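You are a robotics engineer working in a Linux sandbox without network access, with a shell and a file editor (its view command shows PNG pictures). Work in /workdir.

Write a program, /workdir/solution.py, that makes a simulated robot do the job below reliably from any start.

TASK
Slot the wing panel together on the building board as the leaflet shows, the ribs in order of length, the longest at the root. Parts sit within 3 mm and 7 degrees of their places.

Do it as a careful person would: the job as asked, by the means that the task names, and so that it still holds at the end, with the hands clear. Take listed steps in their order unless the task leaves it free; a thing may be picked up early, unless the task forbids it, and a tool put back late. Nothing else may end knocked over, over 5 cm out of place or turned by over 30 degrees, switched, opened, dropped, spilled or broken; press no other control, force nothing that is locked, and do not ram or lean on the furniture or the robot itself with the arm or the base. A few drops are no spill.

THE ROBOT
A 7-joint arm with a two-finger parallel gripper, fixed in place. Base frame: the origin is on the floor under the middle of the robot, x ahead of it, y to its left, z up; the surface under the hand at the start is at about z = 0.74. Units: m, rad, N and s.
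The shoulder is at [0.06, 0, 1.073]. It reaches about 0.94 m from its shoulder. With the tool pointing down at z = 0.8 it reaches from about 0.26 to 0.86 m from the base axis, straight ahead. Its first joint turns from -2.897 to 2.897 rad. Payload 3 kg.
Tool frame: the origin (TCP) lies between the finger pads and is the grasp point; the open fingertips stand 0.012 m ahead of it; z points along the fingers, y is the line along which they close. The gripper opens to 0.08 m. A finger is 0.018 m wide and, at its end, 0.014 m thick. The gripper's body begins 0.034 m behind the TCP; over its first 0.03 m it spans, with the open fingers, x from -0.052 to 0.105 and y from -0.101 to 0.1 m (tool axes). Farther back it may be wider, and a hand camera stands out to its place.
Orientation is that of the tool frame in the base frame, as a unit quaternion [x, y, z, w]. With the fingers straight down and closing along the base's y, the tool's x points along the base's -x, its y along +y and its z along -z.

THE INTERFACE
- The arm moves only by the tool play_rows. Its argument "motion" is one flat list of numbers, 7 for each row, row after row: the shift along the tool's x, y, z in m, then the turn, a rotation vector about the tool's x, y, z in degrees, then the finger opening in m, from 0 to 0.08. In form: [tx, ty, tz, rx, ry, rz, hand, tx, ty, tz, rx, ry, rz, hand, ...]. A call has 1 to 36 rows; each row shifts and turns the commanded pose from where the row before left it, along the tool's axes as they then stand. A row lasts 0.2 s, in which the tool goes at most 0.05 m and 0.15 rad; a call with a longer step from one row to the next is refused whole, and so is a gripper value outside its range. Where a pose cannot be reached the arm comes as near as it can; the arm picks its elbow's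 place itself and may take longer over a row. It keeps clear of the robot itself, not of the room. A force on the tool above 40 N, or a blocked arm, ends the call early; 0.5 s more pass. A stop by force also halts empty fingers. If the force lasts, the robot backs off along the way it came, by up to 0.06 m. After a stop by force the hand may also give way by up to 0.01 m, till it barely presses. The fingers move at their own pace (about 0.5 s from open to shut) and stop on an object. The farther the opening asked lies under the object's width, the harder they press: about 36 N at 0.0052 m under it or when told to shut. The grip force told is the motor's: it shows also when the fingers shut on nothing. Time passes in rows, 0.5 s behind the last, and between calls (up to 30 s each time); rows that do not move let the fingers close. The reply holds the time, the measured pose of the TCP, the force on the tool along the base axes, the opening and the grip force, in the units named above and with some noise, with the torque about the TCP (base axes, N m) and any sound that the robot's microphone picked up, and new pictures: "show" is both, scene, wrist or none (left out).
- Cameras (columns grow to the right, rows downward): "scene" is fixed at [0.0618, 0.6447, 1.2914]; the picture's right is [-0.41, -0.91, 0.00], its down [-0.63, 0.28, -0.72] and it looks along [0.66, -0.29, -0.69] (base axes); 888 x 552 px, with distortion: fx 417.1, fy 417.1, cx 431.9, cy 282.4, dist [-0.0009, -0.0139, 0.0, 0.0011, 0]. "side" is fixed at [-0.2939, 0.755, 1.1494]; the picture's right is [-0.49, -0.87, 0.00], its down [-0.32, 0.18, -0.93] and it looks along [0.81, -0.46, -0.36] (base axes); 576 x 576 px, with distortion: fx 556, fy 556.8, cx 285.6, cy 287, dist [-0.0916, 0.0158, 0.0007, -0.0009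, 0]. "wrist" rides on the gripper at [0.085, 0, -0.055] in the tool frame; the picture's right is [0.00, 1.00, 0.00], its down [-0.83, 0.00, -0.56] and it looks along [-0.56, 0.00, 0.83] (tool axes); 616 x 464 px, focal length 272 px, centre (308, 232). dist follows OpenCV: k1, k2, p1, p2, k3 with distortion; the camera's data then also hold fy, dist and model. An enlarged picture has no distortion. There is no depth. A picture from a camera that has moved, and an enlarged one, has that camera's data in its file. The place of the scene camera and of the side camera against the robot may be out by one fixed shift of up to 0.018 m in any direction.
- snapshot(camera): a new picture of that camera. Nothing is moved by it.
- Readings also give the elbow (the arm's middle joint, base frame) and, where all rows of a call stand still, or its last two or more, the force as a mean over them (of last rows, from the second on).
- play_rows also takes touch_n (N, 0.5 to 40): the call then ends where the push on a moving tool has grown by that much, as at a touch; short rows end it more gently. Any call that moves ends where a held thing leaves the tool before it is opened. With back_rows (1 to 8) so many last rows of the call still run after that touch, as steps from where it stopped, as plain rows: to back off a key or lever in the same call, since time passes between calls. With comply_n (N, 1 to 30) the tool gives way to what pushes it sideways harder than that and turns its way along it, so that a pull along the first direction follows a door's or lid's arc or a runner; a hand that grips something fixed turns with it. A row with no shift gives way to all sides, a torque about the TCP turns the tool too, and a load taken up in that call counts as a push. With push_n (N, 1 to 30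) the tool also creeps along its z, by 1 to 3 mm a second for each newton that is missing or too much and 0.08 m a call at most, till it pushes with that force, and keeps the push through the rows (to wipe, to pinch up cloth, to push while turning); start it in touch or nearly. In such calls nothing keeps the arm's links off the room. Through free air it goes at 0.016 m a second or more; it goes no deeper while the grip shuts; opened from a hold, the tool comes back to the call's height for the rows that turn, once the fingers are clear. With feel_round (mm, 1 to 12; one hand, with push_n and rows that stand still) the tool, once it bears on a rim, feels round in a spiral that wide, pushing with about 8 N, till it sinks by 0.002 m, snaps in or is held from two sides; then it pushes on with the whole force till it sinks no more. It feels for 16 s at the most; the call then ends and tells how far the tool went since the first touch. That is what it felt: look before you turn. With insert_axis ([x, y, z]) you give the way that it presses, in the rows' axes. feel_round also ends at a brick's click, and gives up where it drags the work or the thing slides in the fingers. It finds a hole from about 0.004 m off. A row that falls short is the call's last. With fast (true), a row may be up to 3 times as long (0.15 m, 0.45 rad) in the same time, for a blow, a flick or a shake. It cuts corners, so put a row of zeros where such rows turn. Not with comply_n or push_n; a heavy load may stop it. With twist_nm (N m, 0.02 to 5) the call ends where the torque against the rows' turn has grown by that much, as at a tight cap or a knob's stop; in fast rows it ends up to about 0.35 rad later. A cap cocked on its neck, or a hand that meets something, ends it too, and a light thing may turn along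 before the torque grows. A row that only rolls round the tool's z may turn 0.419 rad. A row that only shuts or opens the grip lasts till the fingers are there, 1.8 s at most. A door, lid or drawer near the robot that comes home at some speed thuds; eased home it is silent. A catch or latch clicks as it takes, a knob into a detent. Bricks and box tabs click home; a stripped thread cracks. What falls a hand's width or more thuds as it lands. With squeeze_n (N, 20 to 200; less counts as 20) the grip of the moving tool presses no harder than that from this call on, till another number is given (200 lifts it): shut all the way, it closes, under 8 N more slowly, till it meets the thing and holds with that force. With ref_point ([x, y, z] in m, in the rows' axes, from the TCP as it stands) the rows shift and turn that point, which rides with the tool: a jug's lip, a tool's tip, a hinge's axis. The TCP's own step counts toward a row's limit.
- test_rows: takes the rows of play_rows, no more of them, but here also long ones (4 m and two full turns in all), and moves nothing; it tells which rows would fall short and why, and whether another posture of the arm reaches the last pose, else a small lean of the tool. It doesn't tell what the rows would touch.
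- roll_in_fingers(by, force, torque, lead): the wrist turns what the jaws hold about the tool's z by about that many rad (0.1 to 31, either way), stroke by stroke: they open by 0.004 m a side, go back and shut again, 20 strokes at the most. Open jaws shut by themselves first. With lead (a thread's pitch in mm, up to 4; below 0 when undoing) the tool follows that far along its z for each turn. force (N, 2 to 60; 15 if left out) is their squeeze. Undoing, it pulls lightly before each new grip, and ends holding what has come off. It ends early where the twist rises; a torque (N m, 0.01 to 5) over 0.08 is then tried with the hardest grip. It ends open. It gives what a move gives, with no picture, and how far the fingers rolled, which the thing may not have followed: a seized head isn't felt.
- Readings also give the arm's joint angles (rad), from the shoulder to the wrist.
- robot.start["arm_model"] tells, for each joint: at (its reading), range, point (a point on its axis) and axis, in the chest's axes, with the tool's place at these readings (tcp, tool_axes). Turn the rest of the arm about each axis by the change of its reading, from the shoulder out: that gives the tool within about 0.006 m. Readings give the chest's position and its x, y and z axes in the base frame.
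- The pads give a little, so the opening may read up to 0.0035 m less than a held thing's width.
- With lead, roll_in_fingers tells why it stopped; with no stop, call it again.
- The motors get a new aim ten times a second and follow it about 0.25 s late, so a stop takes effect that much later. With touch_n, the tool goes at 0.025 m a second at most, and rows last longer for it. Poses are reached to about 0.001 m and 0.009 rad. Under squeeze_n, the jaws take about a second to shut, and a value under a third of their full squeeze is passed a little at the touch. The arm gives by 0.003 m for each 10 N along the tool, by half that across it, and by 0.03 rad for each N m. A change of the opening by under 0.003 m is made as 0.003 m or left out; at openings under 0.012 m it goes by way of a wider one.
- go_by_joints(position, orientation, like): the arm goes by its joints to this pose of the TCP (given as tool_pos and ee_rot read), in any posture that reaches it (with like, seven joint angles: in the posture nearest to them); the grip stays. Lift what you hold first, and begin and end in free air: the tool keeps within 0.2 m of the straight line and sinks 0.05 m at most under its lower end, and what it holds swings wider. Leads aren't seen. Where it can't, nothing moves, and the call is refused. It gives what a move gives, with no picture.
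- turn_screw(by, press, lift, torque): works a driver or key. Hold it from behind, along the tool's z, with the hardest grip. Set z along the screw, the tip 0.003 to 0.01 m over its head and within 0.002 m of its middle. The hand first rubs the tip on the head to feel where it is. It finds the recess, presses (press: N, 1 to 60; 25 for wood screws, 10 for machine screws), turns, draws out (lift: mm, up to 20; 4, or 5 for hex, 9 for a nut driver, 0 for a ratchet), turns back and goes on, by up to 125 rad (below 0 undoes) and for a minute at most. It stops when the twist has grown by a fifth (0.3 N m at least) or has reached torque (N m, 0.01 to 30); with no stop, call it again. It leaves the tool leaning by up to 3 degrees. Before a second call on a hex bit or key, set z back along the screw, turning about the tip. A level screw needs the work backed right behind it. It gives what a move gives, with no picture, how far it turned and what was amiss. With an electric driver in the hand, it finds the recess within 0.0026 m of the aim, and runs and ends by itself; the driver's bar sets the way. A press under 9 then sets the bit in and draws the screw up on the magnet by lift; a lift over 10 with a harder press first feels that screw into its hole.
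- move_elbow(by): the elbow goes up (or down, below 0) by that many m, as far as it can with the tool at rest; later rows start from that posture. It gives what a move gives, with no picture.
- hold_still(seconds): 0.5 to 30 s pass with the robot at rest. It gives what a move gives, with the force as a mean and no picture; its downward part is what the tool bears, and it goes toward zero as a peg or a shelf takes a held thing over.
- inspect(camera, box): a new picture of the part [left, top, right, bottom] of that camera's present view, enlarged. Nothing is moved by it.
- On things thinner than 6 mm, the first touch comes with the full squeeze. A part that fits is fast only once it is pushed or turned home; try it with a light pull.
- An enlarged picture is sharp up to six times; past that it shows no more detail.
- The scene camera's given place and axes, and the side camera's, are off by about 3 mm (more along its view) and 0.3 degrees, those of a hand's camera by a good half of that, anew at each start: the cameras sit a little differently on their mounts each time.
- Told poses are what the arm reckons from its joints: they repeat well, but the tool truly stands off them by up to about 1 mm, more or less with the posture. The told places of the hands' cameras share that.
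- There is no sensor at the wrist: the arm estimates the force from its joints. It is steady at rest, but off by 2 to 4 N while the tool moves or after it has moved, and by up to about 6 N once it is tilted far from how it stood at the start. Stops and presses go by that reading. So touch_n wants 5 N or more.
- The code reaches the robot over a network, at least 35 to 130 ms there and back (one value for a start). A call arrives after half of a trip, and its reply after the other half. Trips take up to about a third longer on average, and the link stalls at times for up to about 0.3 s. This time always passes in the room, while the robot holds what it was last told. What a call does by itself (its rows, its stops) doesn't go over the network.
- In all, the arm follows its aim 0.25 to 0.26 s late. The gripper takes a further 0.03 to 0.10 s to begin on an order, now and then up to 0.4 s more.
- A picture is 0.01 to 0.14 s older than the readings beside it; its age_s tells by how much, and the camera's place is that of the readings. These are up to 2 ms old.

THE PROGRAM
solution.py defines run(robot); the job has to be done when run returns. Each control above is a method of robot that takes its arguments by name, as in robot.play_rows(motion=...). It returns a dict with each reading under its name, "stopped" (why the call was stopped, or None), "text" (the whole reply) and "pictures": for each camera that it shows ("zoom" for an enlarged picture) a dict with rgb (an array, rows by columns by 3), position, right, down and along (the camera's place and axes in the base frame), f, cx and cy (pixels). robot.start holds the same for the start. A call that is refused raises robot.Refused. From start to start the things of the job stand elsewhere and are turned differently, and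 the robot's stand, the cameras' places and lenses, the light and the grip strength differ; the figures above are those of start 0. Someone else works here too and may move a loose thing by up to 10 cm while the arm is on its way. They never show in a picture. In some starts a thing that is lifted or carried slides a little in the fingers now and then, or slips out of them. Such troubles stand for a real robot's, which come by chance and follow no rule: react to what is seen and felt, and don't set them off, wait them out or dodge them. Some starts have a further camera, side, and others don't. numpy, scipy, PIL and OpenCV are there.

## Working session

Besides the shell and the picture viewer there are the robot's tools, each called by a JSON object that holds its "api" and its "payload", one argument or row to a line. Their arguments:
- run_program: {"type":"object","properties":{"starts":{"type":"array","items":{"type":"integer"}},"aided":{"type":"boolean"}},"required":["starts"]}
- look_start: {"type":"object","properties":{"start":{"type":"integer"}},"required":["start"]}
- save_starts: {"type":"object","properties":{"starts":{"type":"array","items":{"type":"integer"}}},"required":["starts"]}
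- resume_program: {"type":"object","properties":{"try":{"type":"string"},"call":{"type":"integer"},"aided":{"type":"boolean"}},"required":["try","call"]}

Start 0 reads:
clock: 0.0
tool_pos: [0.3675, 0.3174, 1.0717]
ee_rot: [0.001, 1.0, 0.0, 0.0]
force: [0.0, 0.0, 0.0]
torque: [0.0, 0.0, 0.0]
grip_width: 0.0801
gripper_force: 0.0
joint angles: [0.771, -0.318, 0.028, 2.41, 0.01, 1.049, 0.794]
elbow: [0.044, -0.0121, 1.3989]
chest position: [-0.0, 0.0001, 1.0731]
chest axes: [[1.0, 0.0, 0.0], [0.0, 1.0, 0.0], [0.0, 0.0, 1.0]]
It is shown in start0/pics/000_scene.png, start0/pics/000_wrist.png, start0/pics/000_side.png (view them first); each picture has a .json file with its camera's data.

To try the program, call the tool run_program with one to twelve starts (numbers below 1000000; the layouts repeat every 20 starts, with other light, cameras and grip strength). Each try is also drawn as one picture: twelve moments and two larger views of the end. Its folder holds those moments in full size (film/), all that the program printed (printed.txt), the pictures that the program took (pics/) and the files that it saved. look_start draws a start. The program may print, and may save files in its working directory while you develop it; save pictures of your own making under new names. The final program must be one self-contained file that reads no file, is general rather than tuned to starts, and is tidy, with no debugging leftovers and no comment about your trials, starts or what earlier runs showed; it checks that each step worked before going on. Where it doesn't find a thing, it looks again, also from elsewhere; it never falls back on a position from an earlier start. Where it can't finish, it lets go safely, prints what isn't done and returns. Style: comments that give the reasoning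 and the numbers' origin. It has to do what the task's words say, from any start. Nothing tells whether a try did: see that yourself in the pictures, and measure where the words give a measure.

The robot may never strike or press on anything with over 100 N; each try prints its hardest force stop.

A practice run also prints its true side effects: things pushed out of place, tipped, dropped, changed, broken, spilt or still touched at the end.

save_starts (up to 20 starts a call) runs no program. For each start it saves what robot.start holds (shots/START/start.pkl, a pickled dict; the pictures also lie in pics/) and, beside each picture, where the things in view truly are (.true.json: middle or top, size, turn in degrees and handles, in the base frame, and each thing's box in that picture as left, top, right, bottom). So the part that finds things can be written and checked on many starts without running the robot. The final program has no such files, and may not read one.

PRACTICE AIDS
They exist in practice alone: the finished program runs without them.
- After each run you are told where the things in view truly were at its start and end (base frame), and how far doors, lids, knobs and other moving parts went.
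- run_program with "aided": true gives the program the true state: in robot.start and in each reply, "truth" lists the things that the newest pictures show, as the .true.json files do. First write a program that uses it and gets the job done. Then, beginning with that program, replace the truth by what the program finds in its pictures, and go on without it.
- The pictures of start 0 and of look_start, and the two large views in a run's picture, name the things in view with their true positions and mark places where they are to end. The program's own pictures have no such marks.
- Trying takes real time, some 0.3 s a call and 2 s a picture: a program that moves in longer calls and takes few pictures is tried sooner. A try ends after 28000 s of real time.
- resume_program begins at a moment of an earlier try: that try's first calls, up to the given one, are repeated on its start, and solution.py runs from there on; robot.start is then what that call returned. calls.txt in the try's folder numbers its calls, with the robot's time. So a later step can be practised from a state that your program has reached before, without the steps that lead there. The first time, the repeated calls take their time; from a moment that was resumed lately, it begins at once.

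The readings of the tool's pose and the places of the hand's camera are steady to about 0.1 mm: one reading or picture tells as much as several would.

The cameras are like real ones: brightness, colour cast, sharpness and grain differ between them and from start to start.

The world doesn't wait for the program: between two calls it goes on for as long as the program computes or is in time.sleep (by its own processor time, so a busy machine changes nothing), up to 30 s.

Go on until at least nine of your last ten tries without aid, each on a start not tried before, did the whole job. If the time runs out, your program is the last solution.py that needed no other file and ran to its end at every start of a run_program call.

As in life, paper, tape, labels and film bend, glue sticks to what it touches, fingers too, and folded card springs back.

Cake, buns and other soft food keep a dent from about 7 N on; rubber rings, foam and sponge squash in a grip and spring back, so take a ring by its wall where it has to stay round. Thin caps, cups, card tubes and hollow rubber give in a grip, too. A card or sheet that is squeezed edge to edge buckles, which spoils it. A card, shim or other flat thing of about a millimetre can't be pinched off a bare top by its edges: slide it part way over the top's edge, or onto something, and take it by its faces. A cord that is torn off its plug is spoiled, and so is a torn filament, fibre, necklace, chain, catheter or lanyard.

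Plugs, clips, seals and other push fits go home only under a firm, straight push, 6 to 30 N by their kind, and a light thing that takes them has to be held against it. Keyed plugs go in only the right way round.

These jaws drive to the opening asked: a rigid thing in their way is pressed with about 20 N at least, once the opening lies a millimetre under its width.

```bash
cd /workdir; ls -laR . | head -50; cat start0/pics/*.json; nproc; free -g; python3 -V
```

```text
.:
total 16
drwxr-xr-x  4 agent agent 4096 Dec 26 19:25 .
drwxr-xr-x 22 root  root  4096 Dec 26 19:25 ..
drwxr-xr-x  2 agent agent 4096 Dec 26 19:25 pics
drwxr-xr-x  3 agent agent 4096 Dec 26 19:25 start0

./pics:
total 8
drwxr-xr-x 2 agent agent 4096 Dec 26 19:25 .
drwxr-xr-x 4 agent agent 4096 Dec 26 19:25 ..

./start0:
total 12
drwxr-xr-x 3 agent agent 4096 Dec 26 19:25 .
drwxr-xr-x 4 agent agent 4096 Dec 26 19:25 ..
drwxr-xr-x 2 agent agent 4096 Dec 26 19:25 pics

./start0/pics:
total 1460
drwxr-xr-x 2 agent agent   4096 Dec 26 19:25 .
drwxr-xr-x 3 agent agent   4096 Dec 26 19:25 ..
-rw-r--r-- 1 agent agent    274 Jan  1  1970 000_scene.json
-rw-r--r-- 1 agent agent 584339 Jan  1  1970 000_scene.png
-rw-r--r-- 1 agent agent    277 Jan  1  1970 000_side.json
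-rw-r--r-- 1 agent agent 399814 Jan  1  1970 000_side.png
-rw-r--r-- 1 agent agent    195 Jan  1  1970 000_wrist.json
-rw-r--r-- 1 agent agent 485660 Jan  1  1970 000_wrist.png
{"position": [0.0618, 0.6447, 1.2914], "right": [-0.4077, -0.9131, 0.0], "down": [-0.632, 0.2822, -0.7218], "along": [0.6591, -0.2943, -0.6921], "f": 417.1, "cx": 431.9, "cy": 282.4, "fy": 417.1, "dist": [-0.0009, -0.0139, 0.0, 0.0011, 0], "model": "radial", "age_s": 0.045}{"position": [-0.2939, 0.755, 1.1494], "right": [-0.4946, -0.8691, 0.0], "down": [-0.3155, 0.1796, -0.9318], "along": [0.8098, -0.4609, -0.363], "f": 556.0, "cx": 285.6, "cy": 287.0, "fy": 556.8, "dist": [-0.0916, 0.0158, 0.0007, -0.0009, 0], "model": "radial", "age_s": 0.043}{"position": [0.2814, 0.316, 1.1289], "right": [-0.0001, 1.0, 0.0003], "down": [0.8271, -0.0001, 0.5621], "along": [0.5621, 0.0003, -0.8271], "f": 271.9, "cx": 308.0, "cy": 232.0, "age_s": 0.056}2
               total        used        free      shared  buff/cache   available
Mem:               3           0           3           0           0           3
Swap:              0           0           0
Python 3.13.15
```

View /workdir/start0/pics/000_scene.png

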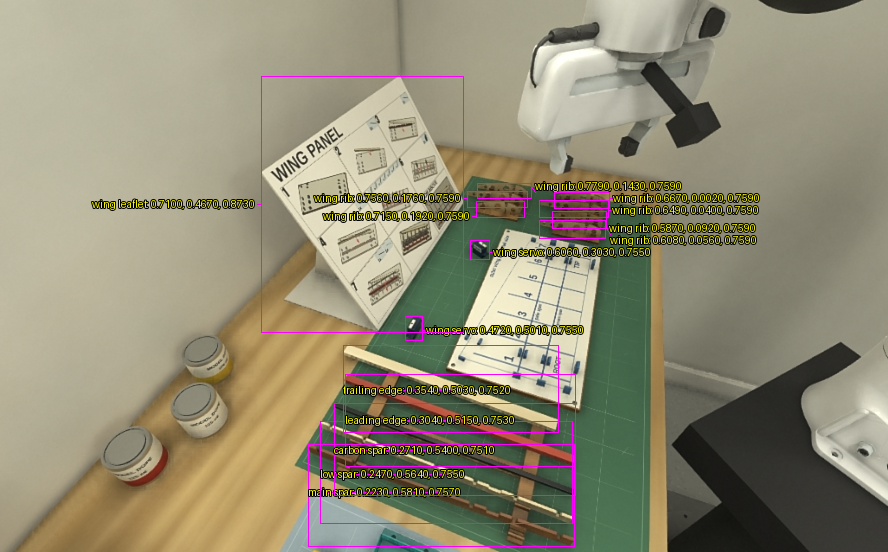

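View /workdir/start0/pics/000_wrist.png

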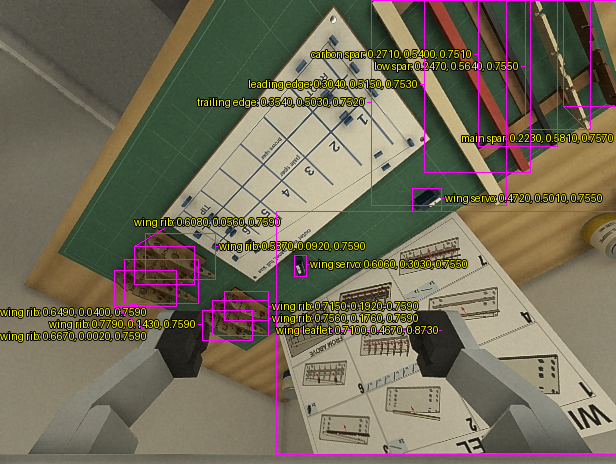

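View /workdir/start0/pics/000_side.png

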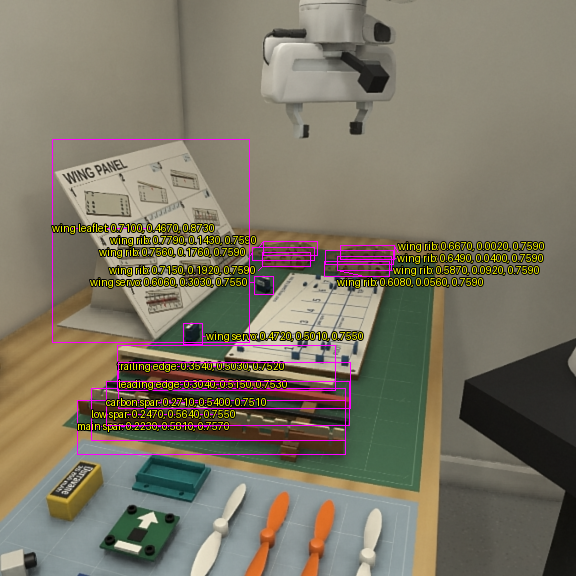

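{"api": "save_starts", "payload": {
  "starts": [0,1,2,3,4,5,6,7,8,9,10,11,12,13,14,15,16,17,18,19]
}}

```text
shots/0: start.pkl, pics/000_scene.true.json, pics/000_wrist.true.json, pics/000_side.true.json
shots/1: start.pkl, pics/000_scene.true.json, pics/000_wrist.true.json, pics/000_side.true.json
shots/2: start.pkl, pics/000_scene.true.json, pics/000_wrist.true.json, pics/000_side.true.json
shots/3: start.pkl, pics/000_scene.true.json, pics/000_wrist.true.json, pics/000_side.true.json
shots/4: start.pkl, pics/000_scene.true.json, pics/000_wrist.true.json, pics/000_side.true.json
shots/5: start.pkl, pics/000_scene.true.json, pics/000_wrist.true.json, pics/000_side.true.json
shots/6: start.pkl, pics/000_scene.true.json, pics/000_wrist.true.json, pics/000_side.true.json
shots/7: start.pkl, pics/000_scene.true.json, pics/000_wrist.true.json, pics/000_side.true.json
shots/8: start.pkl, pics/000_scene.true.json, pics/000_wrist.true.json, pics/000_side.true.json
shots/9: start.pkl, pics/000_scene.true.json, pics/000_wrist.true.json, pics/000_side.true.json
shots/10: start.pkl, pics/000_scene.true.json, pics/000_wrist.true.json, pics/000_side.true.json
shots/11: start.pkl, pics/000_scene.true.json, pics/000_wrist.true.json, pics/000_side.true.json
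shots/12: start.pkl, pics/000_scene.true.json, pics/000_wrist.true.json, pics/000_side.true.json
shots/13: start.pkl, pics/000_scene.true.json, pics/000_wrist.true.json, pics/000_side.true.json
shots/14: start.pkl, pics/000_scene.true.json, pics/000_wrist.true.json, pics/000_side.true.json
shots/15: start.pkl, pics/000_scene.true.json, pics/000_wrist.true.json, pics/000_side.true.json
shots/16: start.pkl, pics/000_scene.true.json, pics/000_wrist.true.json, pics/000_side.true.json
shots/17: start.pkl, pics/000_scene.true.json, pics/000_wrist.true.json, pics/000_side.true.json
shots/18: start.pkl, pics/000_scene.true.json, pics/000_wrist.true.json, pics/000_side.true.json
shots/19: start.pkl, pics/000_scene.true.json, pics/000_wrist.true.json, pics/000_side.true.json
```

```bash
cd /workdir; ls -la shots/0 shots/0/pics; cat shots/0/pics/000_scene.true.json; echo; python3 -c "
import pickle
d=pickle.load(open('shots/0/start.pkl','rb'))
for k,v in d.items():
    if k=='pictures':
        for c,p in v.items(): print(c,{a:(b.shape if a=='rgb' else b) for a,b in p.items()})
    else: print(k,v)
"; pip list 2>/dev/null
```

```text
shots/0:
total 3264
drwxr-xr-x  3 agent agent    4096 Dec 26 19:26 .
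drwxr-xr-x 22 agent agent    4096 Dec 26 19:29 ..
drwxr-xr-x  2 agent agent    4096 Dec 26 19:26 pics
-rw-r--r--  1 agent agent 3326599 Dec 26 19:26 start.pkl

shots/0/pics:
total 1488
drwxr-xr-x 2 agent agent   4096 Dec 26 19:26 .
drwxr-xr-x 3 agent agent   4096 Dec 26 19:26 ..
-rw-r--r-- 1 agent agent    274 Jan  1  1970 000_scene.json
-rw-r--r-- 1 agent agent 597780 Jan  1  1970 000_scene.png
-rw-r--r-- 1 agent agent   2569 Jan  1  1970 000_scene.true.json
-rw-r--r-- 1 agent agent    277 Jan  1  1970 000_side.json
-rw-r--r-- 1 agent agent 403756 Jan  1  1970 000_side.png
-rw-r--r-- 1 agent agent   2567 Jan  1  1970 000_side.true.json
-rw-r--r-- 1 agent agent    195 Jan  1  1970 000_wrist.json
-rw-r--r-- 1 agent agent 484250 Jan  1  1970 000_wrist.png
-rw-r--r-- 1 agent agent   2560 Jan  1  1970 000_wrist.true.json
{"time_s": 0.0, "things": [{"name": "main spar", "centre": [0.223, 0.581, 0.757], "size": [0.33, 0.003, 0.019], "yaw": 47.0, "tilt": 0, "foot_top_z": [0.748, 0.767], "box": [308, 444, 574, 546]}, {"name": "low spar", "centre": [0.247, 0.564, 0.755], "size": [0.33, 0.003, 0.015], "yaw": 45.0, "tilt": 0, "foot_top_z": [0.748, 0.763], "box": [320, 421, 572, 523]}, {"name": "trailing edge", "centre": [0.354, 0.503, 0.752], "size": [0.33, 0.016, 0.008], "yaw": 43.0, "tilt": 0, "foot_top_z": [0.748, 0.756], "box": [343, 345, 558, 432]}, {"name": "leading edge", "centre": [0.304, 0.515, 0.753], "size": [0.33, 0.01, 0.01], "yaw": 44.0, "tilt": 0, "foot_top_z": [0.748, 0.758], "box": [345, 374, 575, 466]}, {"name": "carbon spar", "centre": [0.271, 0.54, 0.751], "size": [0.33, 0.006, 0.006], "yaw": 45.0, "tilt": 0, "foot_top_z": [0.748, 0.754], "box": [334, 403, 575, 495]}, {"name": "wing rib", "centre": [0.649, 0.04, 0.759], "size": [0.152, 0.003, 0.027], "yaw": 45.0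, "tilt": 0, "foot_top_z": [0.746, 0.773], "box": [539, 200, 608, 217]}, {"name": "wing rib", "centre": [0.756, 0.176, 0.759], "size": [0.144, 0.003, 0.027], "yaw": 45.0, "tilt": 0, "foot_top_z": [0.746, 0.773], "box": [467, 191, 527, 207]}, {"name": "wing rib", "centre": [0.587, 0.092, 0.759], "size": [0.138, 0.003, 0.027], "yaw": 45.0, "tilt": 0, "foot_top_z": [0.746, 0.773], "box": [539, 220, 605, 238]}, {"name": "wing rib", "centre": [0.779, 0.143, 0.759], "size": [0.13, 0.003, 0.027], "yaw": 45.0, "tilt": 0, "foot_top_z": [0.746, 0.773], "box": [477, 183, 531, 198]}, {"name": "wing rib", "centre": [0.667, 0.002, 0.759], "size": [0.124, 0.003, 0.027], "yaw": 45.0, "tilt": 0, "foot_top_z": [0.746, 0.773], "box": [554, 192, 609, 208]}, {"name": "wing rib", "centre": [0.608, 0.056, 0.759], "size": [0.116, 0.003, 0.027], "yaw": 45.0, "tilt": 0, "foot_top_z": [0.746, 0.773], "box": [552, 211, 606, 228]}, {"name": "wing rib", "centre": [0.715, 0.192, 0.759], "size": [0.109, 0.003, 0.027], "yaw": 45.0, "tilt": 0, "foot_top_z": [0.746, 0.773], "box": [476, 201, 524, 217]}, {"name": "wing servo", "centre": [0.472, 0.501, 0.755], "size": [0.013, 0.042, 0.031], "yaw": 45.0, "tilt": 0, "foot_top_z": [0.74, 0.771], "box": [405, 316, 422, 340]}, {"name": "wing servo", "centre": [0.606, 0.303, 0.755], "size": [0.013, 0.042, 0.031], "yaw": 104.0, "tilt": 0, "foot_top_z": [0.74, 0.771], "box": [470, 240, 489, 259]}, {"name": "wing leaflet", "centre": [0.71, 0.467, 0.873], "size": [0.42, 0.193, 0.265], "yaw": -47.0, "tilt": 0, "foot_top_z": [0.74, 1.005], "box": [261, 76, 463, 332]}]}
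stopped None
text clock: 0.0
tool_pos: [0.3675, 0.3174, 1.0717]
ee_rot: [0.001, 1.0, 0.0, 0.0]
force: [0.0, 0.0, 0.0]
torque: [0.0, 0.0, 0.0]
grip_width: 0.0801
gripper_force: 0.0
joint angles: [0.771, -0.318, 0.028, 2.41, 0.01, 1.049, 0.794]
elbow: [0.044, -0.0121, 1.3989]
chest position: [-0.0, 0.0001, 1.0731]
chest axes: [[1.0, 0.0, 0.0], [0.0, 1.0, 0.0], [0.0, 0.0, 1.0]]
clock 0.0
tool_pos [0.3675, 0.3174, 1.0717]
ee_rot [0.001, 1.0, 0.0, 0.0]
force [0.0, 0.0, 0.0]
torque [0.0, 0.0, 0.0]
grip_width 0.0801
gripper_force 0.0
joint angles [0.771, -0.318, 0.028, 2.41, 0.01, 1.049, 0.794]
elbow [0.044, -0.0121, 1.3989]
chest position [-0.0, 0.0001, 1.0731]
chest axes [[1.0, 0.0, 0.0], [0.0, 1.0, 0.0], [0.0, 0.0, 1.0]]
scene {'position': array([0.0618, 0.6447, 1.2914]), 'right': array([-0.4077, -0.9131,  0.    ]), 'down': array([-0.632 ,  0.2822, -0.7218]), 'along': array([ 0.6591, -0.2943, -0.6921]), 'f': 417.1, 'cx': 431.9, 'cy': 282.4, 'fy': 417.1, 'dist': array([-0.0009, -0.0139,  0.    ,  0.0011,  0.    ]), 'model': 'radial', 'age_s': 0.045, 'rgb': (552, 888, 3)}
wrist {'position': array([0.2814, 0.316 , 1.1289]), 'right': array([-1.e-04,  1.e+00,  3.e-04]), 'down': array([ 8.271e-01, -1.000e-04,  5.621e-01]), 'along': array([ 5.621e-01,  3.000e-04, -8.271e-01]), 'f': 271.9, 'cx': 308.0, 'cy': 232.0, 'age_s': 0.056, 'rgb': (464, 616, 3)}
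side {'position': array([-0.2939,  0.755 ,  1.1494]), 'right': array([-0.4946, -0.8691,  0.    ]), 'down': array([-0.3155,  0.1796, -0.9318]), 'along': array([ 0.8098, -0.4609, -0.363 ]), 'f': 556.0, 'cx': 285.6, 'cy': 287.0, 'fy': 556.8, 'dist': array([-0.0916,  0.0158,  0.0007, -0.0009,  0.    ]), 'model': 'radial', 'age_s': 0.043, 'rgb': (576, 576, 3)}
arm_model {'at': [0.77161, -0.31713, 0.02793, 2.4103, 0.01047, 1.04824, 0.79395], 'range': [[-2.86234, 2.86234], [-1.72788, 1.72788], [-2.86234, 2.86234], [0.10472, 3.03687], [-2.86234, 2.86234], [-0.57596, 3.12414], [-3.64774, 2.07694]], 'point': [[0.06, 0.0, 0.0], [0.06, 0.0, 0.0], [-0.0106, -0.0687, 0.3002], [0.0439, -0.0124, 0.326], [0.3057, 0.2546, 0.2058], [0.3057, 0.2546, 0.2058], [0.3674, 0.3173, 0.0988]], 'axis': [[0.0, 0.0, 1.0], [-0.6973, 0.7168, 0.0], [-0.2235, -0.2175, 0.9501], [-0.7161, 0.698, -0.0087], [0.608, 0.6175, -0.499], [-0.7124, 0.7018, 0.0004], [-0.0002, 0.0003, -1.0]], 'slides': [False, False, False, False, False, False, False], 'tcp': [0.3674, 0.3174, -0.0012], 'tool_axes': [[-1.0, 0.001, 0.0002], [0.001, 1.0, 0.0003], [-0.0002, 0.0003, -1.0]]}
```

```bash
cd /workdir; python3 -c "
import json,pickle,numpy as np
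for s in range(20):
    d=pickle.load(open(f'shots/{s}/start.pkl','rb'))
    t=json.load(open(f'shots/{s}/pics/000_scene.true.json'))
    print('==',s,d['tool_pos'],d['ee_rot'],d['chest position'],d['scene']['position'],d['scene']['f'],d['wrist']['f'],d['wrist']['rgb'].shape,'side' in d, d['joint angles'])
    for th in t['things']: print('   ',th['name'],th['centre'],th['size'],th['yaw'],th['tilt'])
"; python3 -c "import numpy,scipy,cv2,PIL;print(numpy.__version__,scipy.__version__,cv2.__version__,PIL.__version__)"; python3 -c "import matplotlib"
```

```text
2.3.5 1.16.1 4.12.0 12.3.0Traceback (most recent call last):
  File "<string>", line 6, in <module>
    print('==',s,d['tool_pos'],d['ee_rot'],d['chest position'],d['scene']['position'],d['scene']['f'],d['wrist']['f'],d['wrist']['rgb'].shape,'side' in d, d['joint angles'])
                                                               ~^^^^^^^^^
KeyError: 'scene'
Traceback (most recent call last):
  File "<string>", line 1, in <module>
    import matplotlib
ModuleNotFoundError: No module named 'matplotlib'
```

```bash
cd /workdir; python3 -c "
import json,pickle,numpy as np
for s in range(20):
    d=pickle.load(open(f'shots/{s}/start.pkl','rb'))
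    t=json.load(open(f'shots/{s}/pics/000_scene.true.json'))
    P=d['pictures']
    print('==',s,d['tool_pos'],d['ee_rot'],d['chest position'],P['scene']['position'],P['scene']['f'],P['wrist']['f'],P['wrist']['rgb'].shape,'side' in P)
    for th in t['things']: print('   ',th['name'][:12],th['centre'],th['size'],th['yaw'],th['tilt'] or '')
" > /tmp/all.txt; head -130 /tmp/all.txt; grep == /tmp/all.txt
```

```text
== 0 [0.3675, 0.3174, 1.0717] [0.001, 1.0, 0.0, 0.0] [-0.0, 0.0001, 1.0731] [0.0618 0.6447 1.2914] 417.1 271.9 (464, 616, 3) True
    main spar [0.223, 0.581, 0.757] [0.33, 0.003, 0.019] 47.0 
    low spar [0.247, 0.564, 0.755] [0.33, 0.003, 0.015] 45.0 
    trailing edg [0.354, 0.503, 0.752] [0.33, 0.016, 0.008] 43.0 
    leading edge [0.304, 0.515, 0.753] [0.33, 0.01, 0.01] 44.0 
    carbon spar [0.271, 0.54, 0.751] [0.33, 0.006, 0.006] 45.0 
    wing rib [0.649, 0.04, 0.759] [0.152, 0.003, 0.027] 45.0 
    wing rib [0.756, 0.176, 0.759] [0.144, 0.003, 0.027] 45.0 
    wing rib [0.587, 0.092, 0.759] [0.138, 0.003, 0.027] 45.0 
    wing rib [0.779, 0.143, 0.759] [0.13, 0.003, 0.027] 45.0 
    wing rib [0.667, 0.002, 0.759] [0.124, 0.003, 0.027] 45.0 
    wing rib [0.608, 0.056, 0.759] [0.116, 0.003, 0.027] 45.0 
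    wing rib [0.715, 0.192, 0.759] [0.109, 0.003, 0.027] 45.0 
    wing servo [0.472, 0.501, 0.755] [0.013, 0.042, 0.031] 45.0 
    wing servo [0.606, 0.303, 0.755] [0.013, 0.042, 0.031] 104.0 
    wing leaflet [0.71, 0.467, 0.873] [0.42, 0.193, 0.265] -47.0 
== 1 [0.3172, 0.3667, 0.9993] [0.0, 1.0, 0.0, 0.0] [0.0001, -0.0, 1.0731] [ 0.2175 -0.4866  1.2922] 392.5 271.9 (464, 616, 3) True
    main spar [0.294, 0.658, 0.757] [0.33, 0.003, 0.019] 45.0 
    low spar [0.32, 0.624, 0.755] [0.33, 0.003, 0.015] 45.0 
    trailing edg [0.395, 0.556, 0.752] [0.33, 0.016, 0.008] 45.0 
    leading edge [0.343, 0.553, 0.753] [0.33, 0.01, 0.01] 43.0 
    carbon spar [0.342, 0.61, 0.751] [0.33, 0.006, 0.006] 45.0 
    wing rib [0.719, 0.111, 0.759] [0.152, 0.003, 0.027] 45.0 
    wing rib [0.826, 0.247, 0.759] [0.144, 0.003, 0.027] 45.0 
    wing rib [0.647, 0.139, 0.759] [0.138, 0.003, 0.027] 43.0 
    wing rib [0.85, 0.213, 0.759] [0.13, 0.003, 0.027] 45.0 
    wing rib [0.738, 0.073, 0.759] [0.124, 0.003, 0.027] 45.0 
    wing rib [0.679, 0.127, 0.759] [0.116, 0.003, 0.027] 45.0 
    wing rib [0.786, 0.263, 0.759] [0.109, 0.003, 0.027] 45.0 
    wing servo [0.647, 0.442, 0.755] [0.013, 0.042, 0.031] 88.0 
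    wing servo [0.524, 0.56, 0.755] [0.013, 0.042, 0.031] -30.0 
    orange prope [0.084, 0.629, 0.747] [0.127, 0.015, 0.014] -45.0 
    white propel [0.052, 0.596, 0.747] [0.127, 0.015, 0.014] -45.0 
== 2 [0.3325, 0.4505, 1.0919] [0.0, 1.0, 0.0, 0.0] [-0.0, -0.0001, 1.073] [0.0605 0.5042 1.2899] 426.5 271.9 (464, 616, 3) True
    main spar [0.219, 0.671, 0.754] [0.33, 0.003, 0.019] 46.0 2
    low spar [0.249, 0.637, 0.755] [0.33, 0.003, 0.015] 50.0 
    trailing edg [0.331, 0.552, 0.752] [0.33, 0.016, 0.008] 47.0 
    leading edge [0.296, 0.585, 0.753] [0.33, 0.01, 0.01] 45.0 
    carbon spar [0.271, 0.61, 0.751] [0.33, 0.006, 0.006] 45.0 
    wing rib [0.649, 0.111, 0.759] [0.152, 0.003, 0.027] 45.0 
    wing rib [0.756, 0.247, 0.759] [0.144, 0.003, 0.027] 45.0 
    wing rib [0.594, 0.154, 0.759] [0.138, 0.003, 0.027] 41.0 
    wing rib [0.779, 0.213, 0.759] [0.13, 0.003, 0.027] 45.0 
    wing rib [0.667, 0.073, 0.759] [0.124, 0.003, 0.027] 45.0 
    wing rib [0.608, 0.127, 0.759] [0.116, 0.003, 0.027] 45.0 
    wing rib [0.715, 0.263, 0.759] [0.109, 0.003, 0.027] 45.0 
    wing servo [0.468, 0.524, 0.755] [0.013, 0.042, 0.031] -118.0 
    wing servo [0.895, 0.225, 0.755] [0.013, 0.042, 0.031] 73.0 
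== 3 [0.4626, 0.0646, 1.0319] [0.0, 1.0, 0.0, 0.0] [-0.0002, -0.0, 1.073] [0.4023 0.6449 1.4468] 352.9 271.9 (464, 616, 3) True
    main spar [0.154, 0.682, 0.749] [0.33, 0.003, 0.019] 48.0 
    low spar [0.211, 0.67, 0.755] [0.33, 0.003, 0.015] 45.0 
    trailing edg [0.289, 0.592, 0.752] [0.33, 0.016, 0.008] 45.0 
    leading edge [0.261, 0.62, 0.753] [0.33, 0.01, 0.01] 45.0 
    carbon spar [0.235, 0.646, 0.751] [0.33, 0.006, 0.006] 45.0 
    wing rib [0.613, 0.147, 0.759] [0.152, 0.003, 0.027] 45.0 
    wing rib [0.72, 0.282, 0.759] [0.144, 0.003, 0.027] 45.0 
    wing rib [0.555, 0.184, 0.759] [0.138, 0.003, 0.027] 52.0 
    wing rib [0.744, 0.249, 0.759] [0.13, 0.003, 0.027] 45.0 
    wing rib [0.632, 0.108, 0.759] [0.124, 0.003, 0.027] 45.0 
    wing rib [0.573, 0.162, 0.759] [0.116, 0.003, 0.027] 45.0 
    wing rib [0.68, 0.298, 0.759] [0.109, 0.003, 0.027] 45.0 
    wing servo [0.495, 0.548, 0.755] [0.013, 0.042, 0.031] -40.0 
    wing servo [0.333, 0.278, 0.755] [0.013, 0.042, 0.031] 136.0 
== 4 [0.4059, 0.2656, 1.013] [-0.001, 1.0, -0.001, 0.0] [-0.0001, -0.0, 1.0729] [0.4002 0.4909 1.4483] 352.9 271.9 (464, 616, 3) True
    main spar [0.277, 0.667, 0.749] [0.33, 0.003, 0.019] 48.0 
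    low spar [0.299, 0.644, 0.755] [0.33, 0.003, 0.015] 47.0 
    trailing edg [0.374, 0.529, 0.752] [0.33, 0.016, 0.008] 45.0 
    leading edge [0.372, 0.577, 0.753] [0.33, 0.01, 0.01] 47.0 
    carbon spar [0.342, 0.61, 0.751] [0.33, 0.006, 0.006] 45.0 
    wing rib [0.719, 0.111, 0.759] [0.152, 0.003, 0.027] 45.0 
    wing rib [0.826, 0.247, 0.759] [0.144, 0.003, 0.027] 45.0 
    wing rib [0.668, 0.146, 0.759] [0.138, 0.003, 0.027] 47.0 
    wing rib [0.85, 0.213, 0.759] [0.13, 0.003, 0.027] 45.0 
    wing rib [0.738, 0.073, 0.759] [0.124, 0.003, 0.027] 45.0 
    wing rib [0.679, 0.127, 0.759] [0.116, 0.003, 0.027] 45.0 
    wing rib [0.786, 0.263, 0.759] [0.109, 0.003, 0.027] 45.0 
    wing servo [0.55, 0.518, 0.755] [0.013, 0.042, 0.031] 37.0 
    wing servo [0.636, 0.399, 0.755] [0.013, 0.042, 0.031] -19.0 
== 5 [0.2014, 0.503, 1.0505] [0.0, 1.0, 0.0, 0.0] [0.0, 0.0001, 1.0729] [0.3933 0.6444 1.2881] 370.2 271.9 (464, 616, 3) True
    main spar [0.197, 0.671, 0.749] [0.33, 0.003, 0.019] 45.0 
    low spar [0.236, 0.655, 0.755] [0.33, 0.003, 0.015] 44.0 
    trailing edg [0.355, 0.572, 0.748] [0.33, 0.016, 0.008] 38.0 2
    leading edge [0.296, 0.585, 0.753] [0.33, 0.01, 0.01] 45.0 
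    carbon spar [0.271, 0.61, 0.751] [0.33, 0.006, 0.006] 45.0 
    wing rib [0.649, 0.111, 0.759] [0.152, 0.003, 0.027] 45.0 
    wing rib [0.756, 0.247, 0.759] [0.144, 0.003, 0.027] 45.0 
    wing rib [0.587, 0.143, 0.759] [0.138, 0.003, 0.027] 47.0 
    wing rib [0.779, 0.213, 0.759] [0.13, 0.003, 0.027] 45.0 
    wing rib [0.667, 0.073, 0.759] [0.124, 0.003, 0.027] 45.0 
    wing rib [0.608, 0.127, 0.759] [0.116, 0.003, 0.027] 45.0 
    wing rib [0.715, 0.263, 0.759] [0.109, 0.003, 0.027] 45.0 
    wing servo [0.556, 0.413, 0.755] [0.013, 0.042, 0.031] 44.0 
    wing servo [0.399, 0.197, 0.755] [0.013, 0.042, 0.031] -124.0 
    battery deck [0.172, 0.709, 0.748] [0.052, 0.068, 0.016] -45.0 
    orange prope [0.046, 0.661, 0.747] [0.127, 0.015, 0.014] -45.0 
== 6 [0.1878, 0.4221, 1.0337] [-0.001, 1.0, 0.0, 0.0] [-0.0001, 0.0001, 1.073] [0.3986 0.4953 1.4466] 391.6 271.9 (464, 616, 3) True
    main spar [0.259, 0.622, 0.757] [0.33, 0.003, 0.019] 45.0 
    low spar [0.282, 0.599, 0.755] [0.33, 0.003, 0.015] 45.0 
    trailing edg [0.36, 0.521, 0.752] [0.33, 0.016, 0.008] 45.0 
    leading edge [0.332, 0.549, 0.753] [0.33, 0.01, 0.01] 45.0 
    carbon spar [0.306, 0.575, 0.751] [0.33, 0.006, 0.006] 45.0 
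    wing rib [0.684, 0.076, 0.759] [0.152, 0.003, 0.027] 45.0 
    wing rib [0.791, 0.211, 0.759] [0.144, 0.003, 0.027] 45.0 
    wing rib [0.622, 0.127, 0.759] [0.138, 0.003, 0.027] 45.0 
    wing rib [0.814, 0.178, 0.759] [0.13, 0.003, 0.027] 45.0 
    wing rib [0.702, 0.038, 0.759] [0.124, 0.003, 0.027] 45.0 
    wing rib [0.643, 0.092, 0.759] [0.116, 0.003, 0.027] 45.0 
    wing rib [0.75, 0.227, 0.759] [0.109, 0.003, 0.027] 45.0 
    wing servo [0.491, 0.551, 0.755] [0.013, 0.042, 0.031] 163.0 
    wing servo [0.899, 0.178, 0.755] [0.013, 0.042, 0.031] 10.0 
    orange prope [0.049, 0.593, 0.747] [0.127, 0.015, 0.014] -45.0 
    white propel [0.016, 0.561, 0.747] [0.127, 0.015, 0.014] -45.0 
== 7 [0.4345, 0.2146, 0.9893] [0.0, 1.0, 0.0, 0.0] [0.0, -0.0001, 1.0732] [0.0629 0.5063 1.2931] 352.9 271.9 (464, 616, 3) True
    main spar [0.228, 0.668, 0.755] [0.33, 0.003, 0.019] 48.0 2
    low spar [0.282, 0.67, 0.755] [0.33, 0.003, 0.015] 45.0 
    trailing edg [0.36, 0.592, 0.752] [0.33, 0.016, 0.008] 45.0 
    leading edge [0.343, 0.619, 0.753] [0.33, 0.01, 0.01] 45.0 
    carbon spar [0.306, 0.646, 0.751] [0.33, 0.006, 0.006] 45.0 
    wing rib [0.684, 0.147, 0.759] [0.152, 0.003, 0.027] 45.0 
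    wing rib [0.791, 0.282, 0.759] [0.144, 0.003, 0.027] 45.0 
    wing rib [0.622, 0.198, 0.759] [0.138, 0.003, 0.027] 45.0 
    wing rib [0.814, 0.249, 0.759] [0.13, 0.003, 0.027] 45.0 
    wing rib [0.702, 0.108, 0.759] [0.124, 0.003, 0.027] 45.0 
    wing rib [0.643, 0.162, 0.759] [0.116, 0.003, 0.027] 45.0 
    wing rib [0.75, 0.298, 0.759] [0.109, 0.003, 0.027] 45.0 
    wing servo [0.558, 0.488, 0.755] [0.013, 0.042, 0.031] -50.0 
    wing servo [0.634, 0.434, 0.755] [0.013, 0.042, 0.031] 74.0 
== 8 [0.3129, 0.3792, 0.9903] [0.0, 1.0, 0.0, 0.0] [0.0001, -0.0001, 1.073] [0.4047 0.6425 1.2882] 352.9 271.9 (464, 616, 3) True
    main spar [0.259, 0.693, 0.757] [0.33, 0.003, 0.019] 45.0 
    low spar [0.282, 0.67, 0.755] [0.33, 0.003, 0.015] 45.0 
== 0 [0.3675, 0.3174, 1.0717] [0.001, 1.0, 0.0, 0.0] [-0.0, 0.0001, 1.0731] [0.0618 0.6447 1.2914] 417.1 271.9 (464, 616, 3) True
== 1 [0.3172, 0.3667, 0.9993] [0.0, 1.0, 0.0, 0.0] [0.0001, -0.0, 1.0731] [ 0.2175 -0.4866  1.2922] 392.5 271.9 (464, 616, 3) True
== 2 [0.3325, 0.4505, 1.0919] [0.0, 1.0, 0.0, 0.0] [-0.0, -0.0001, 1.073] [0.0605 0.5042 1.2899] 426.5 271.9 (464, 616, 3) True
== 3 [0.4626, 0.0646, 1.0319] [0.0, 1.0, 0.0, 0.0] [-0.0002, -0.0, 1.073] [0.4023 0.6449 1.4468] 352.9 271.9 (464, 616, 3) True
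== 4 [0.4059, 0.2656, 1.013] [-0.001, 1.0, -0.001, 0.0] [-0.0001, -0.0, 1.0729] [0.4002 0.4909 1.4483] 352.9 271.9 (464, 616, 3) True
== 5 [0.2014, 0.503, 1.0505] [0.0, 1.0, 0.0, 0.0] [0.0, 0.0001, 1.0729] [0.3933 0.6444 1.2881] 370.2 271.9 (464, 616, 3) True
== 6 [0.1878, 0.4221, 1.0337] [-0.001, 1.0, 0.0, 0.0] [-0.0001, 0.0001, 1.073] [0.3986 0.4953 1.4466] 391.6 271.9 (464, 616, 3) True
== 7 [0.4345, 0.2146, 0.9893] [0.0, 1.0, 0.0, 0.0] [0.0, -0.0001, 1.0732] [0.0629 0.5063 1.2931] 352.9 271.9 (464, 616, 3) True
== 8 [0.3129, 0.3792, 0.9903] [0.0, 1.0, 0.0, 0.0] [0.0001, -0.0001, 1.073] [0.4047 0.6425 1.2882] 352.9 271.9 (464, 616, 3) True
== 9 [0.1585, 0.4508, 1.0006] [0.0, 1.0, 0.0, 0.0] [-0.0001, 0.0001, 1.073] [0.3961 0.6448 1.4471] 413.8 271.9 (464, 616, 3) True
== 10 [0.381, 0.3006, 1.0301] [0.0, 1.0, 0.0, 0.0] [0.0, -0.0001, 1.0729] [ 0.2185 -0.4849  1.2942] 403.8 271.9 (464, 616, 3) True
== 11 [0.4116, 0.2123, 1.0642] [0.0, 1.0, 0.0, 0.0] [0.0, -0.0, 1.0731] [0.0614 0.4988 1.29  ] 406.4 271.9 (464, 616, 3) True
== 12 [0.4754, -0.0574, 1.0739] [0.0, 1.0, 0.0, 0.0] [0.0, -0.0, 1.0729] [0.2335 0.4967 1.2924] 361.1 271.9 (464, 616, 3) True
== 13 [0.3727, 0.4174, 1.0074] [0.0, 1.0, 0.0, 0.0] [0.0001, 0.0, 1.0729] [0.3993 0.6438 1.2871] 409.5 271.9 (464, 616, 3) True
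== 14 [0.0667, 0.4532, 1.0195] [0.0, 1.0, 0.0, 0.0] [-0.0001, -0.0, 1.0731] [0.222  0.6457 1.4466] 464.5 271.9 (464, 616, 3) True
== 15 [0.2822, 0.322, 0.9968] [0.001, 1.0, 0.001, -0.001] [-0.0002, 0.0001, 1.0731] [0.4021 0.5    1.286 ] 356.9 271.9 (464, 616, 3) True
== 16 [0.0606, 0.3905, 1.0858] [0.0, 1.0, 0.001, -0.002] [0.0, -0.0001, 1.0732] [0.2218 0.6413 1.4482] 398.7 271.9 (464, 616, 3) True
== 17 [0.119, 0.5335, 1.0341] [0.0, 1.0, 0.002, 0.0] [0.0001, -0.0, 1.073] [0.3967 0.6446 1.447 ] 463.1 271.9 (464, 616, 3) True
== 18 [0.3508, 0.3346, 1.052] [-0.001, 1.0, -0.001, 0.0] [-0.0001, -0.0001, 1.0729] [0.0608 0.6416 1.2923] 381.8 271.9 (464, 616, 3) True
== 19 [0.1135, 0.4306, 1.0686] [0.0, 1.0, 0.0, 0.0] [0.0001, 0.0001, 1.0729] [0.398  0.4979 1.4461] 385.1 271.9 (464, 616, 3) True
```

```bash
cd /workdir; sed -n '128,400p' /tmp/all.txt | grep -v -e servo -e prope -e battery | cut -c1-90; python3 -c "
from PIL import Image
for cam,sz in (('scene',(592,368)),('wrist',(462,348))):
  for b in range(2):
    W=Image.new('RGB',(sz[0]*3,sz[1]*4)) if cam=='scene' else Image.new('RGB',(sz[0]*4,sz[1]*3))
    n=3 if cam=='scene' else 4
    for i in range(10):
        im=Image.open(f'shots/{b*10+i}/pics/000_{cam}.png').resize(sz,Image.LANCZOS)
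        W.paste(im,((i%n)*sz[0],(i//n)*sz[1]))
    W.save(f'/tmp/m_{cam}{b}.png')
"
```

```text
== 8 [0.3129, 0.3792, 0.9903] [0.0, 1.0, 0.0, 0.0] [0.0001, -0.0001, 1.073] [0.4047 0.6425
    main spar [0.259, 0.693, 0.757] [0.33, 0.003, 0.019] 45.0 
    low spar [0.282, 0.67, 0.755] [0.33, 0.003, 0.015] 45.0 
    trailing edg [0.389, 0.616, 0.752] [0.33, 0.016, 0.008] 43.0 
    leading edge [0.332, 0.62, 0.753] [0.33, 0.01, 0.01] 45.0 
    carbon spar [0.306, 0.646, 0.751] [0.33, 0.006, 0.006] 45.0 
    wing rib [0.684, 0.147, 0.759] [0.152, 0.003, 0.027] 45.0 
    wing rib [0.791, 0.282, 0.759] [0.144, 0.003, 0.027] 45.0 
    wing rib [0.622, 0.198, 0.759] [0.138, 0.003, 0.027] 45.0 
    wing rib [0.814, 0.249, 0.759] [0.13, 0.003, 0.027] 45.0 
    wing rib [0.702, 0.108, 0.759] [0.124, 0.003, 0.027] 45.0 
    wing rib [0.643, 0.162, 0.759] [0.116, 0.003, 0.027] 45.0 
    wing rib [0.75, 0.298, 0.759] [0.109, 0.003, 0.027] 45.0 
== 9 [0.1585, 0.4508, 1.0006] [0.0, 1.0, 0.0, 0.0] [-0.0001, 0.0001, 1.073] [0.3961 0.6448
    main spar [0.246, 0.629, 0.749] [0.33, 0.003, 0.019] 46.0 
    low spar [0.259, 0.572, 0.755] [0.33, 0.003, 0.015] 49.0 
    trailing edg [0.355, 0.518, 0.752] [0.33, 0.016, 0.008] 44.0 
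    leading edge [0.332, 0.549, 0.753] [0.33, 0.01, 0.01] 45.0 
    carbon spar [0.306, 0.575, 0.751] [0.33, 0.006, 0.006] 45.0 
    wing rib [0.684, 0.076, 0.759] [0.152, 0.003, 0.027] 45.0 
    wing rib [0.791, 0.211, 0.759] [0.144, 0.003, 0.027] 45.0 
    wing rib [0.622, 0.127, 0.759] [0.138, 0.003, 0.027] 45.0 
    wing rib [0.814, 0.178, 0.759] [0.13, 0.003, 0.027] 45.0 
    wing rib [0.702, 0.038, 0.759] [0.124, 0.003, 0.027] 45.0 
    wing rib [0.643, 0.092, 0.759] [0.116, 0.003, 0.027] 45.0 
    wing rib [0.75, 0.227, 0.759] [0.109, 0.003, 0.027] 45.0 
== 10 [0.381, 0.3006, 1.0301] [0.0, 1.0, 0.0, 0.0] [0.0, -0.0001, 1.0729] [ 0.2185 -0.4849
    main spar [0.266, 0.662, 0.749] [0.33, 0.003, 0.019] 45.0 
    low spar [0.298, 0.633, 0.755] [0.33, 0.003, 0.015] 46.0 
    trailing edg [0.36, 0.521, 0.752] [0.33, 0.016, 0.008] 45.0 
    leading edge [0.332, 0.549, 0.753] [0.33, 0.01, 0.01] 45.0 
    carbon spar [0.308, 0.568, 0.751] [0.33, 0.006, 0.006] 45.0 
    wing rib [0.684, 0.076, 0.759] [0.152, 0.003, 0.027] 45.0 
    wing rib [0.791, 0.211, 0.759] [0.144, 0.003, 0.027] 45.0 
    wing rib [0.623, 0.111, 0.759] [0.138, 0.003, 0.027] 49.0 
    wing rib [0.814, 0.178, 0.759] [0.13, 0.003, 0.027] 45.0 
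    wing rib [0.702, 0.038, 0.759] [0.124, 0.003, 0.027] 45.0 
    wing rib [0.643, 0.092, 0.759] [0.116, 0.003, 0.027] 45.0 
    wing rib [0.75, 0.227, 0.759] [0.109, 0.003, 0.027] 45.0 
== 11 [0.4116, 0.2123, 1.0642] [0.0, 1.0, 0.0, 0.0] [0.0, -0.0, 1.0731] [0.0614 0.4988 1.2
    main spar [0.259, 0.693, 0.757] [0.33, 0.003, 0.019] 45.0 
    low spar [0.282, 0.67, 0.755] [0.33, 0.003, 0.015] 45.0 
    trailing edg [0.358, 0.6, 0.752] [0.33, 0.016, 0.008] 44.0 
    leading edge [0.332, 0.62, 0.753] [0.33, 0.01, 0.01] 45.0 
    carbon spar [0.306, 0.646, 0.751] [0.33, 0.006, 0.006] 45.0 
    wing rib [0.684, 0.147, 0.759] [0.152, 0.003, 0.027] 45.0 
    wing rib [0.791, 0.282, 0.759] [0.144, 0.003, 0.027] 45.0 
    wing rib [0.622, 0.198, 0.759] [0.138, 0.003, 0.027] 45.0 
    wing rib [0.814, 0.249, 0.759] [0.13, 0.003, 0.027] 45.0 
    wing rib [0.702, 0.108, 0.759] [0.124, 0.003, 0.027] 45.0 
    wing rib [0.643, 0.162, 0.759] [0.116, 0.003, 0.027] 45.0 
    wing rib [0.75, 0.298, 0.759] [0.109, 0.003, 0.027] 45.0 
== 12 [0.4754, -0.0574, 1.0739] [0.0, 1.0, 0.0, 0.0] [0.0, -0.0, 1.0729] [0.2335 0.4967 1.
    main spar [0.523, 0.457, 0.757] [0.33, 0.003, 0.019] 0.0 
    low spar [0.526, 0.419, 0.755] [0.33, 0.003, 0.015] -2.0 
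    trailing edg [0.523, 0.314, 0.752] [0.33, 0.016, 0.008] 0.0 
    leading edge [0.526, 0.346, 0.753] [0.33, 0.01, 0.01] -1.0 
    carbon spar [0.523, 0.39, 0.751] [0.33, 0.006, 0.006] 0.0 
    wing rib [0.437, -0.23, 0.759] [0.152, 0.003, 0.027] 0.0 
    wing rib [0.609, -0.21, 0.759] [0.144, 0.003, 0.027] 0.0 
    wing rib [0.43, -0.15, 0.759] [0.138, 0.003, 0.027] 0.0 
    wing rib [0.602, -0.25, 0.759] [0.13, 0.003, 0.027] 0.0 
    wing rib [0.423, -0.27, 0.759] [0.124, 0.003, 0.027] 0.0 
    wing rib [0.42, -0.19, 0.759] [0.116, 0.003, 0.027] 0.0 
    wing rib [0.591, -0.17, 0.759] [0.109, 0.003, 0.027] 0.0 
    wing leaflet [0.818, 0.083, 0.873] [0.42, 0.193, 0.265] -91.0 
== 13 [0.3727, 0.4174, 1.0074] [0.0, 1.0, 0.0, 0.0] [0.0001, 0.0, 1.0729] [0.3993 0.6438 1
    main spar [0.158, 0.697, 0.749] [0.33, 0.003, 0.019] 47.0 
    low spar [0.176, 0.634, 0.755] [0.33, 0.003, 0.015] 45.0 
    trailing edg [0.252, 0.55, 0.752] [0.33, 0.016, 0.008] 46.0 
    leading edge [0.227, 0.583, 0.753] [0.33, 0.01, 0.01] 46.0 
    carbon spar [0.2, 0.61, 0.751] [0.33, 0.006, 0.006] 45.0 
    wing rib [0.578, 0.111, 0.759] [0.152, 0.003, 0.027] 45.0 
    wing rib [0.685, 0.247, 0.759] [0.144, 0.003, 0.027] 45.0 
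    wing rib [0.53, 0.151, 0.759] [0.138, 0.003, 0.027] 42.0 
    wing rib [0.708, 0.213, 0.759] [0.13, 0.003, 0.027] 45.0 
    wing rib [0.596, 0.073, 0.759] [0.124, 0.003, 0.027] 45.0 
    wing rib [0.537, 0.127, 0.759] [0.116, 0.003, 0.027] 45.0 
    wing rib [0.644, 0.263, 0.759] [0.109, 0.003, 0.027] 45.0 
    wing leaflet [0.593, 0.631, 0.873] [0.42, 0.193, 0.265] -49.0 
== 14 [0.0667, 0.4532, 1.0195] [0.0, 1.0, 0.0, 0.0] [-0.0001, -0.0, 1.0731] [0.222  0.6457
    main spar [0.189, 0.825, 0.757] [0.33, 0.003, 0.019] 45.0 
    low spar [0.211, 0.811, 0.755] [0.33, 0.003, 0.015] 45.0 
    trailing edg [0.291, 0.739, 0.752] [0.33, 0.016, 0.008] 44.0 
    leading edge [0.261, 0.762, 0.753] [0.33, 0.01, 0.01] 45.0 
    carbon spar [0.238, 0.785, 0.751] [0.33, 0.006, 0.006] 48.0 
    wing rib [0.613, 0.288, 0.759] [0.152, 0.003, 0.027] 45.0 
    wing rib [0.72, 0.423, 0.759] [0.144, 0.003, 0.027] 45.0 
    wing rib [0.545, 0.322, 0.759] [0.138, 0.003, 0.027] 46.0 
    wing rib [0.744, 0.39, 0.759] [0.13, 0.003, 0.027] 45.0 
    wing rib [0.632, 0.25, 0.759] [0.124, 0.003, 0.027] 45.0 
    wing rib [0.573, 0.304, 0.759] [0.116, 0.003, 0.027] 45.0 
    wing rib [0.68, 0.439, 0.759] [0.109, 0.003, 0.027] 45.0 
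== 15 [0.2822, 0.322, 0.9968] [0.001, 1.0, 0.001, -0.001] [-0.0002, 0.0001, 1.0731] [0.402
    main spar [0.188, 0.693, 0.757] [0.33, 0.003, 0.019] 45.0 
    low spar [0.211, 0.67, 0.755] [0.33, 0.003, 0.015] 45.0 
    trailing edg [0.281, 0.59, 0.752] [0.33, 0.016, 0.008] 45.0 
    leading edge [0.261, 0.62, 0.753] [0.33, 0.01, 0.01] 45.0 
    carbon spar [0.232, 0.639, 0.751] [0.33, 0.006, 0.006] 43.0 
    wing rib [0.613, 0.147, 0.759] [0.152, 0.003, 0.027] 45.0 
    wing rib [0.72, 0.282, 0.759] [0.144, 0.003, 0.027] 45.0 
    wing rib [0.549, 0.178, 0.759] [0.138, 0.003, 0.027] 49.0 
    wing rib [0.744, 0.249, 0.759] [0.13, 0.003, 0.027] 45.0 
    wing rib [0.632, 0.108, 0.759] [0.124, 0.003, 0.027] 45.0 
    wing rib [0.573, 0.162, 0.759] [0.116, 0.003, 0.027] 45.0 
    wing rib [0.68, 0.298, 0.759] [0.109, 0.003, 0.027] 45.0 
== 16 [0.0606, 0.3905, 1.0858] [0.0, 1.0, 0.001, -0.002] [0.0, -0.0001, 1.0732] [0.2218 0.
    main spar [0.188, 0.622, 0.757] [0.33, 0.003, 0.019] 45.0 
    low spar [0.245, 0.621, 0.755] [0.33, 0.003, 0.015] 45.0 
    trailing edg [0.29, 0.526, 0.752] [0.33, 0.016, 0.008] 42.0 
    leading edge [0.261, 0.549, 0.753] [0.33, 0.01, 0.01] 45.0 
    carbon spar [0.235, 0.575, 0.751] [0.33, 0.006, 0.006] 45.0 
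    wing rib [0.613, 0.076, 0.759] [0.152, 0.003, 0.027] 45.0 
    wing rib [0.72, 0.211, 0.759] [0.144, 0.003, 0.027] 45.0 
    wing rib [0.552, 0.127, 0.759] [0.138, 0.003, 0.027] 45.0 
    wing rib [0.744, 0.178, 0.759] [0.13, 0.003, 0.027] 45.0 
    wing rib [0.632, 0.038, 0.759] [0.124, 0.003, 0.027] 45.0 
    wing rib [0.573, 0.092, 0.759] [0.116, 0.003, 0.027] 45.0 
    wing rib [0.68, 0.227, 0.759] [0.109, 0.003, 0.027] 45.0 
== 17 [0.119, 0.5335, 1.0341] [0.0, 1.0, 0.002, 0.0] [0.0001, -0.0, 1.073] [0.3967 0.6446 
    main spar [0.223, 0.658, 0.757] [0.33, 0.003, 0.019] 45.0 
    low spar [0.25, 0.624, 0.755] [0.33, 0.003, 0.015] 45.0 
    trailing edg [0.306, 0.533, 0.752] [0.33, 0.016, 0.008] 49.0 
    leading edge [0.296, 0.585, 0.753] [0.33, 0.01, 0.01] 45.0 
    carbon spar [0.271, 0.61, 0.751] [0.33, 0.006, 0.006] 45.0 
    wing rib [0.649, 0.111, 0.759] [0.152, 0.003, 0.027] 45.0 
    wing rib [0.756, 0.247, 0.759] [0.144, 0.003, 0.027] 45.0 
    wing rib [0.587, 0.163, 0.759] [0.138, 0.003, 0.027] 45.0 
    wing rib [0.779, 0.213, 0.759] [0.13, 0.003, 0.027] 45.0 
    wing rib [0.667, 0.073, 0.759] [0.124, 0.003, 0.027] 45.0 
    wing rib [0.608, 0.127, 0.759] [0.116, 0.003, 0.027] 45.0 
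    wing rib [0.715, 0.263, 0.759] [0.109, 0.003, 0.027] 45.0 
== 18 [0.3508, 0.3346, 1.052] [-0.001, 1.0, -0.001, 0.0] [-0.0001, -0.0001, 1.0729] [0.060
    main spar [0.297, 0.643, 0.757] [0.33, 0.003, 0.019] 45.0 
    low spar [0.282, 0.599, 0.755] [0.33, 0.003, 0.015] 45.0 
    trailing edg [0.333, 0.499, 0.752] [0.33, 0.016, 0.008] 46.0 
    leading edge [0.332, 0.549, 0.753] [0.33, 0.01, 0.01] 45.0 
    carbon spar [0.31, 0.572, 0.751] [0.33, 0.006, 0.006] 48.0 
    wing rib [0.684, 0.076, 0.759] [0.152, 0.003, 0.027] 45.0 
    wing rib [0.791, 0.211, 0.759] [0.144, 0.003, 0.027] 45.0 
    wing rib [0.624, 0.105, 0.759] [0.138, 0.003, 0.027] 44.0 
    wing rib [0.814, 0.178, 0.759] [0.13, 0.003, 0.027] 45.0 
    wing rib [0.702, 0.038, 0.759] [0.124, 0.003, 0.027] 45.0 
    wing rib [0.643, 0.092, 0.759] [0.116, 0.003, 0.027] 45.0 
    wing rib [0.75, 0.227, 0.759] [0.109, 0.003, 0.027] 45.0 
== 19 [0.1135, 0.4306, 1.0686] [0.0, 1.0, 0.0, 0.0] [0.0001, 0.0001, 1.0729] [0.398  0.497
    main spar [0.17, 0.757, 0.754] [0.33, 0.003, 0.019] 48.0 2
    low spar [0.176, 0.705, 0.755] [0.33, 0.003, 0.015] 45.0 
    trailing edg [0.228, 0.595, 0.752] [0.33, 0.016, 0.008] 41.0 
    leading edge [0.226, 0.655, 0.753] [0.33, 0.01, 0.01] 45.0 
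    carbon spar [0.2, 0.681, 0.751] [0.33, 0.006, 0.006] 45.0 
    wing rib [0.578, 0.182, 0.759] [0.152, 0.003, 0.027] 45.0 
    wing rib [0.685, 0.317, 0.759] [0.144, 0.003, 0.027] 45.0 
    wing rib [0.523, 0.211, 0.759] [0.138, 0.003, 0.027] 45.0 
    wing rib [0.708, 0.284, 0.759] [0.13, 0.003, 0.027] 45.0 
    wing rib [0.596, 0.144, 0.759] [0.124, 0.003, 0.027] 45.0 
    wing rib [0.537, 0.198, 0.759] [0.116, 0.003, 0.027] 45.0 
    wing rib [0.644, 0.333, 0.759] [0.109, 0.003, 0.027] 45.0 
```

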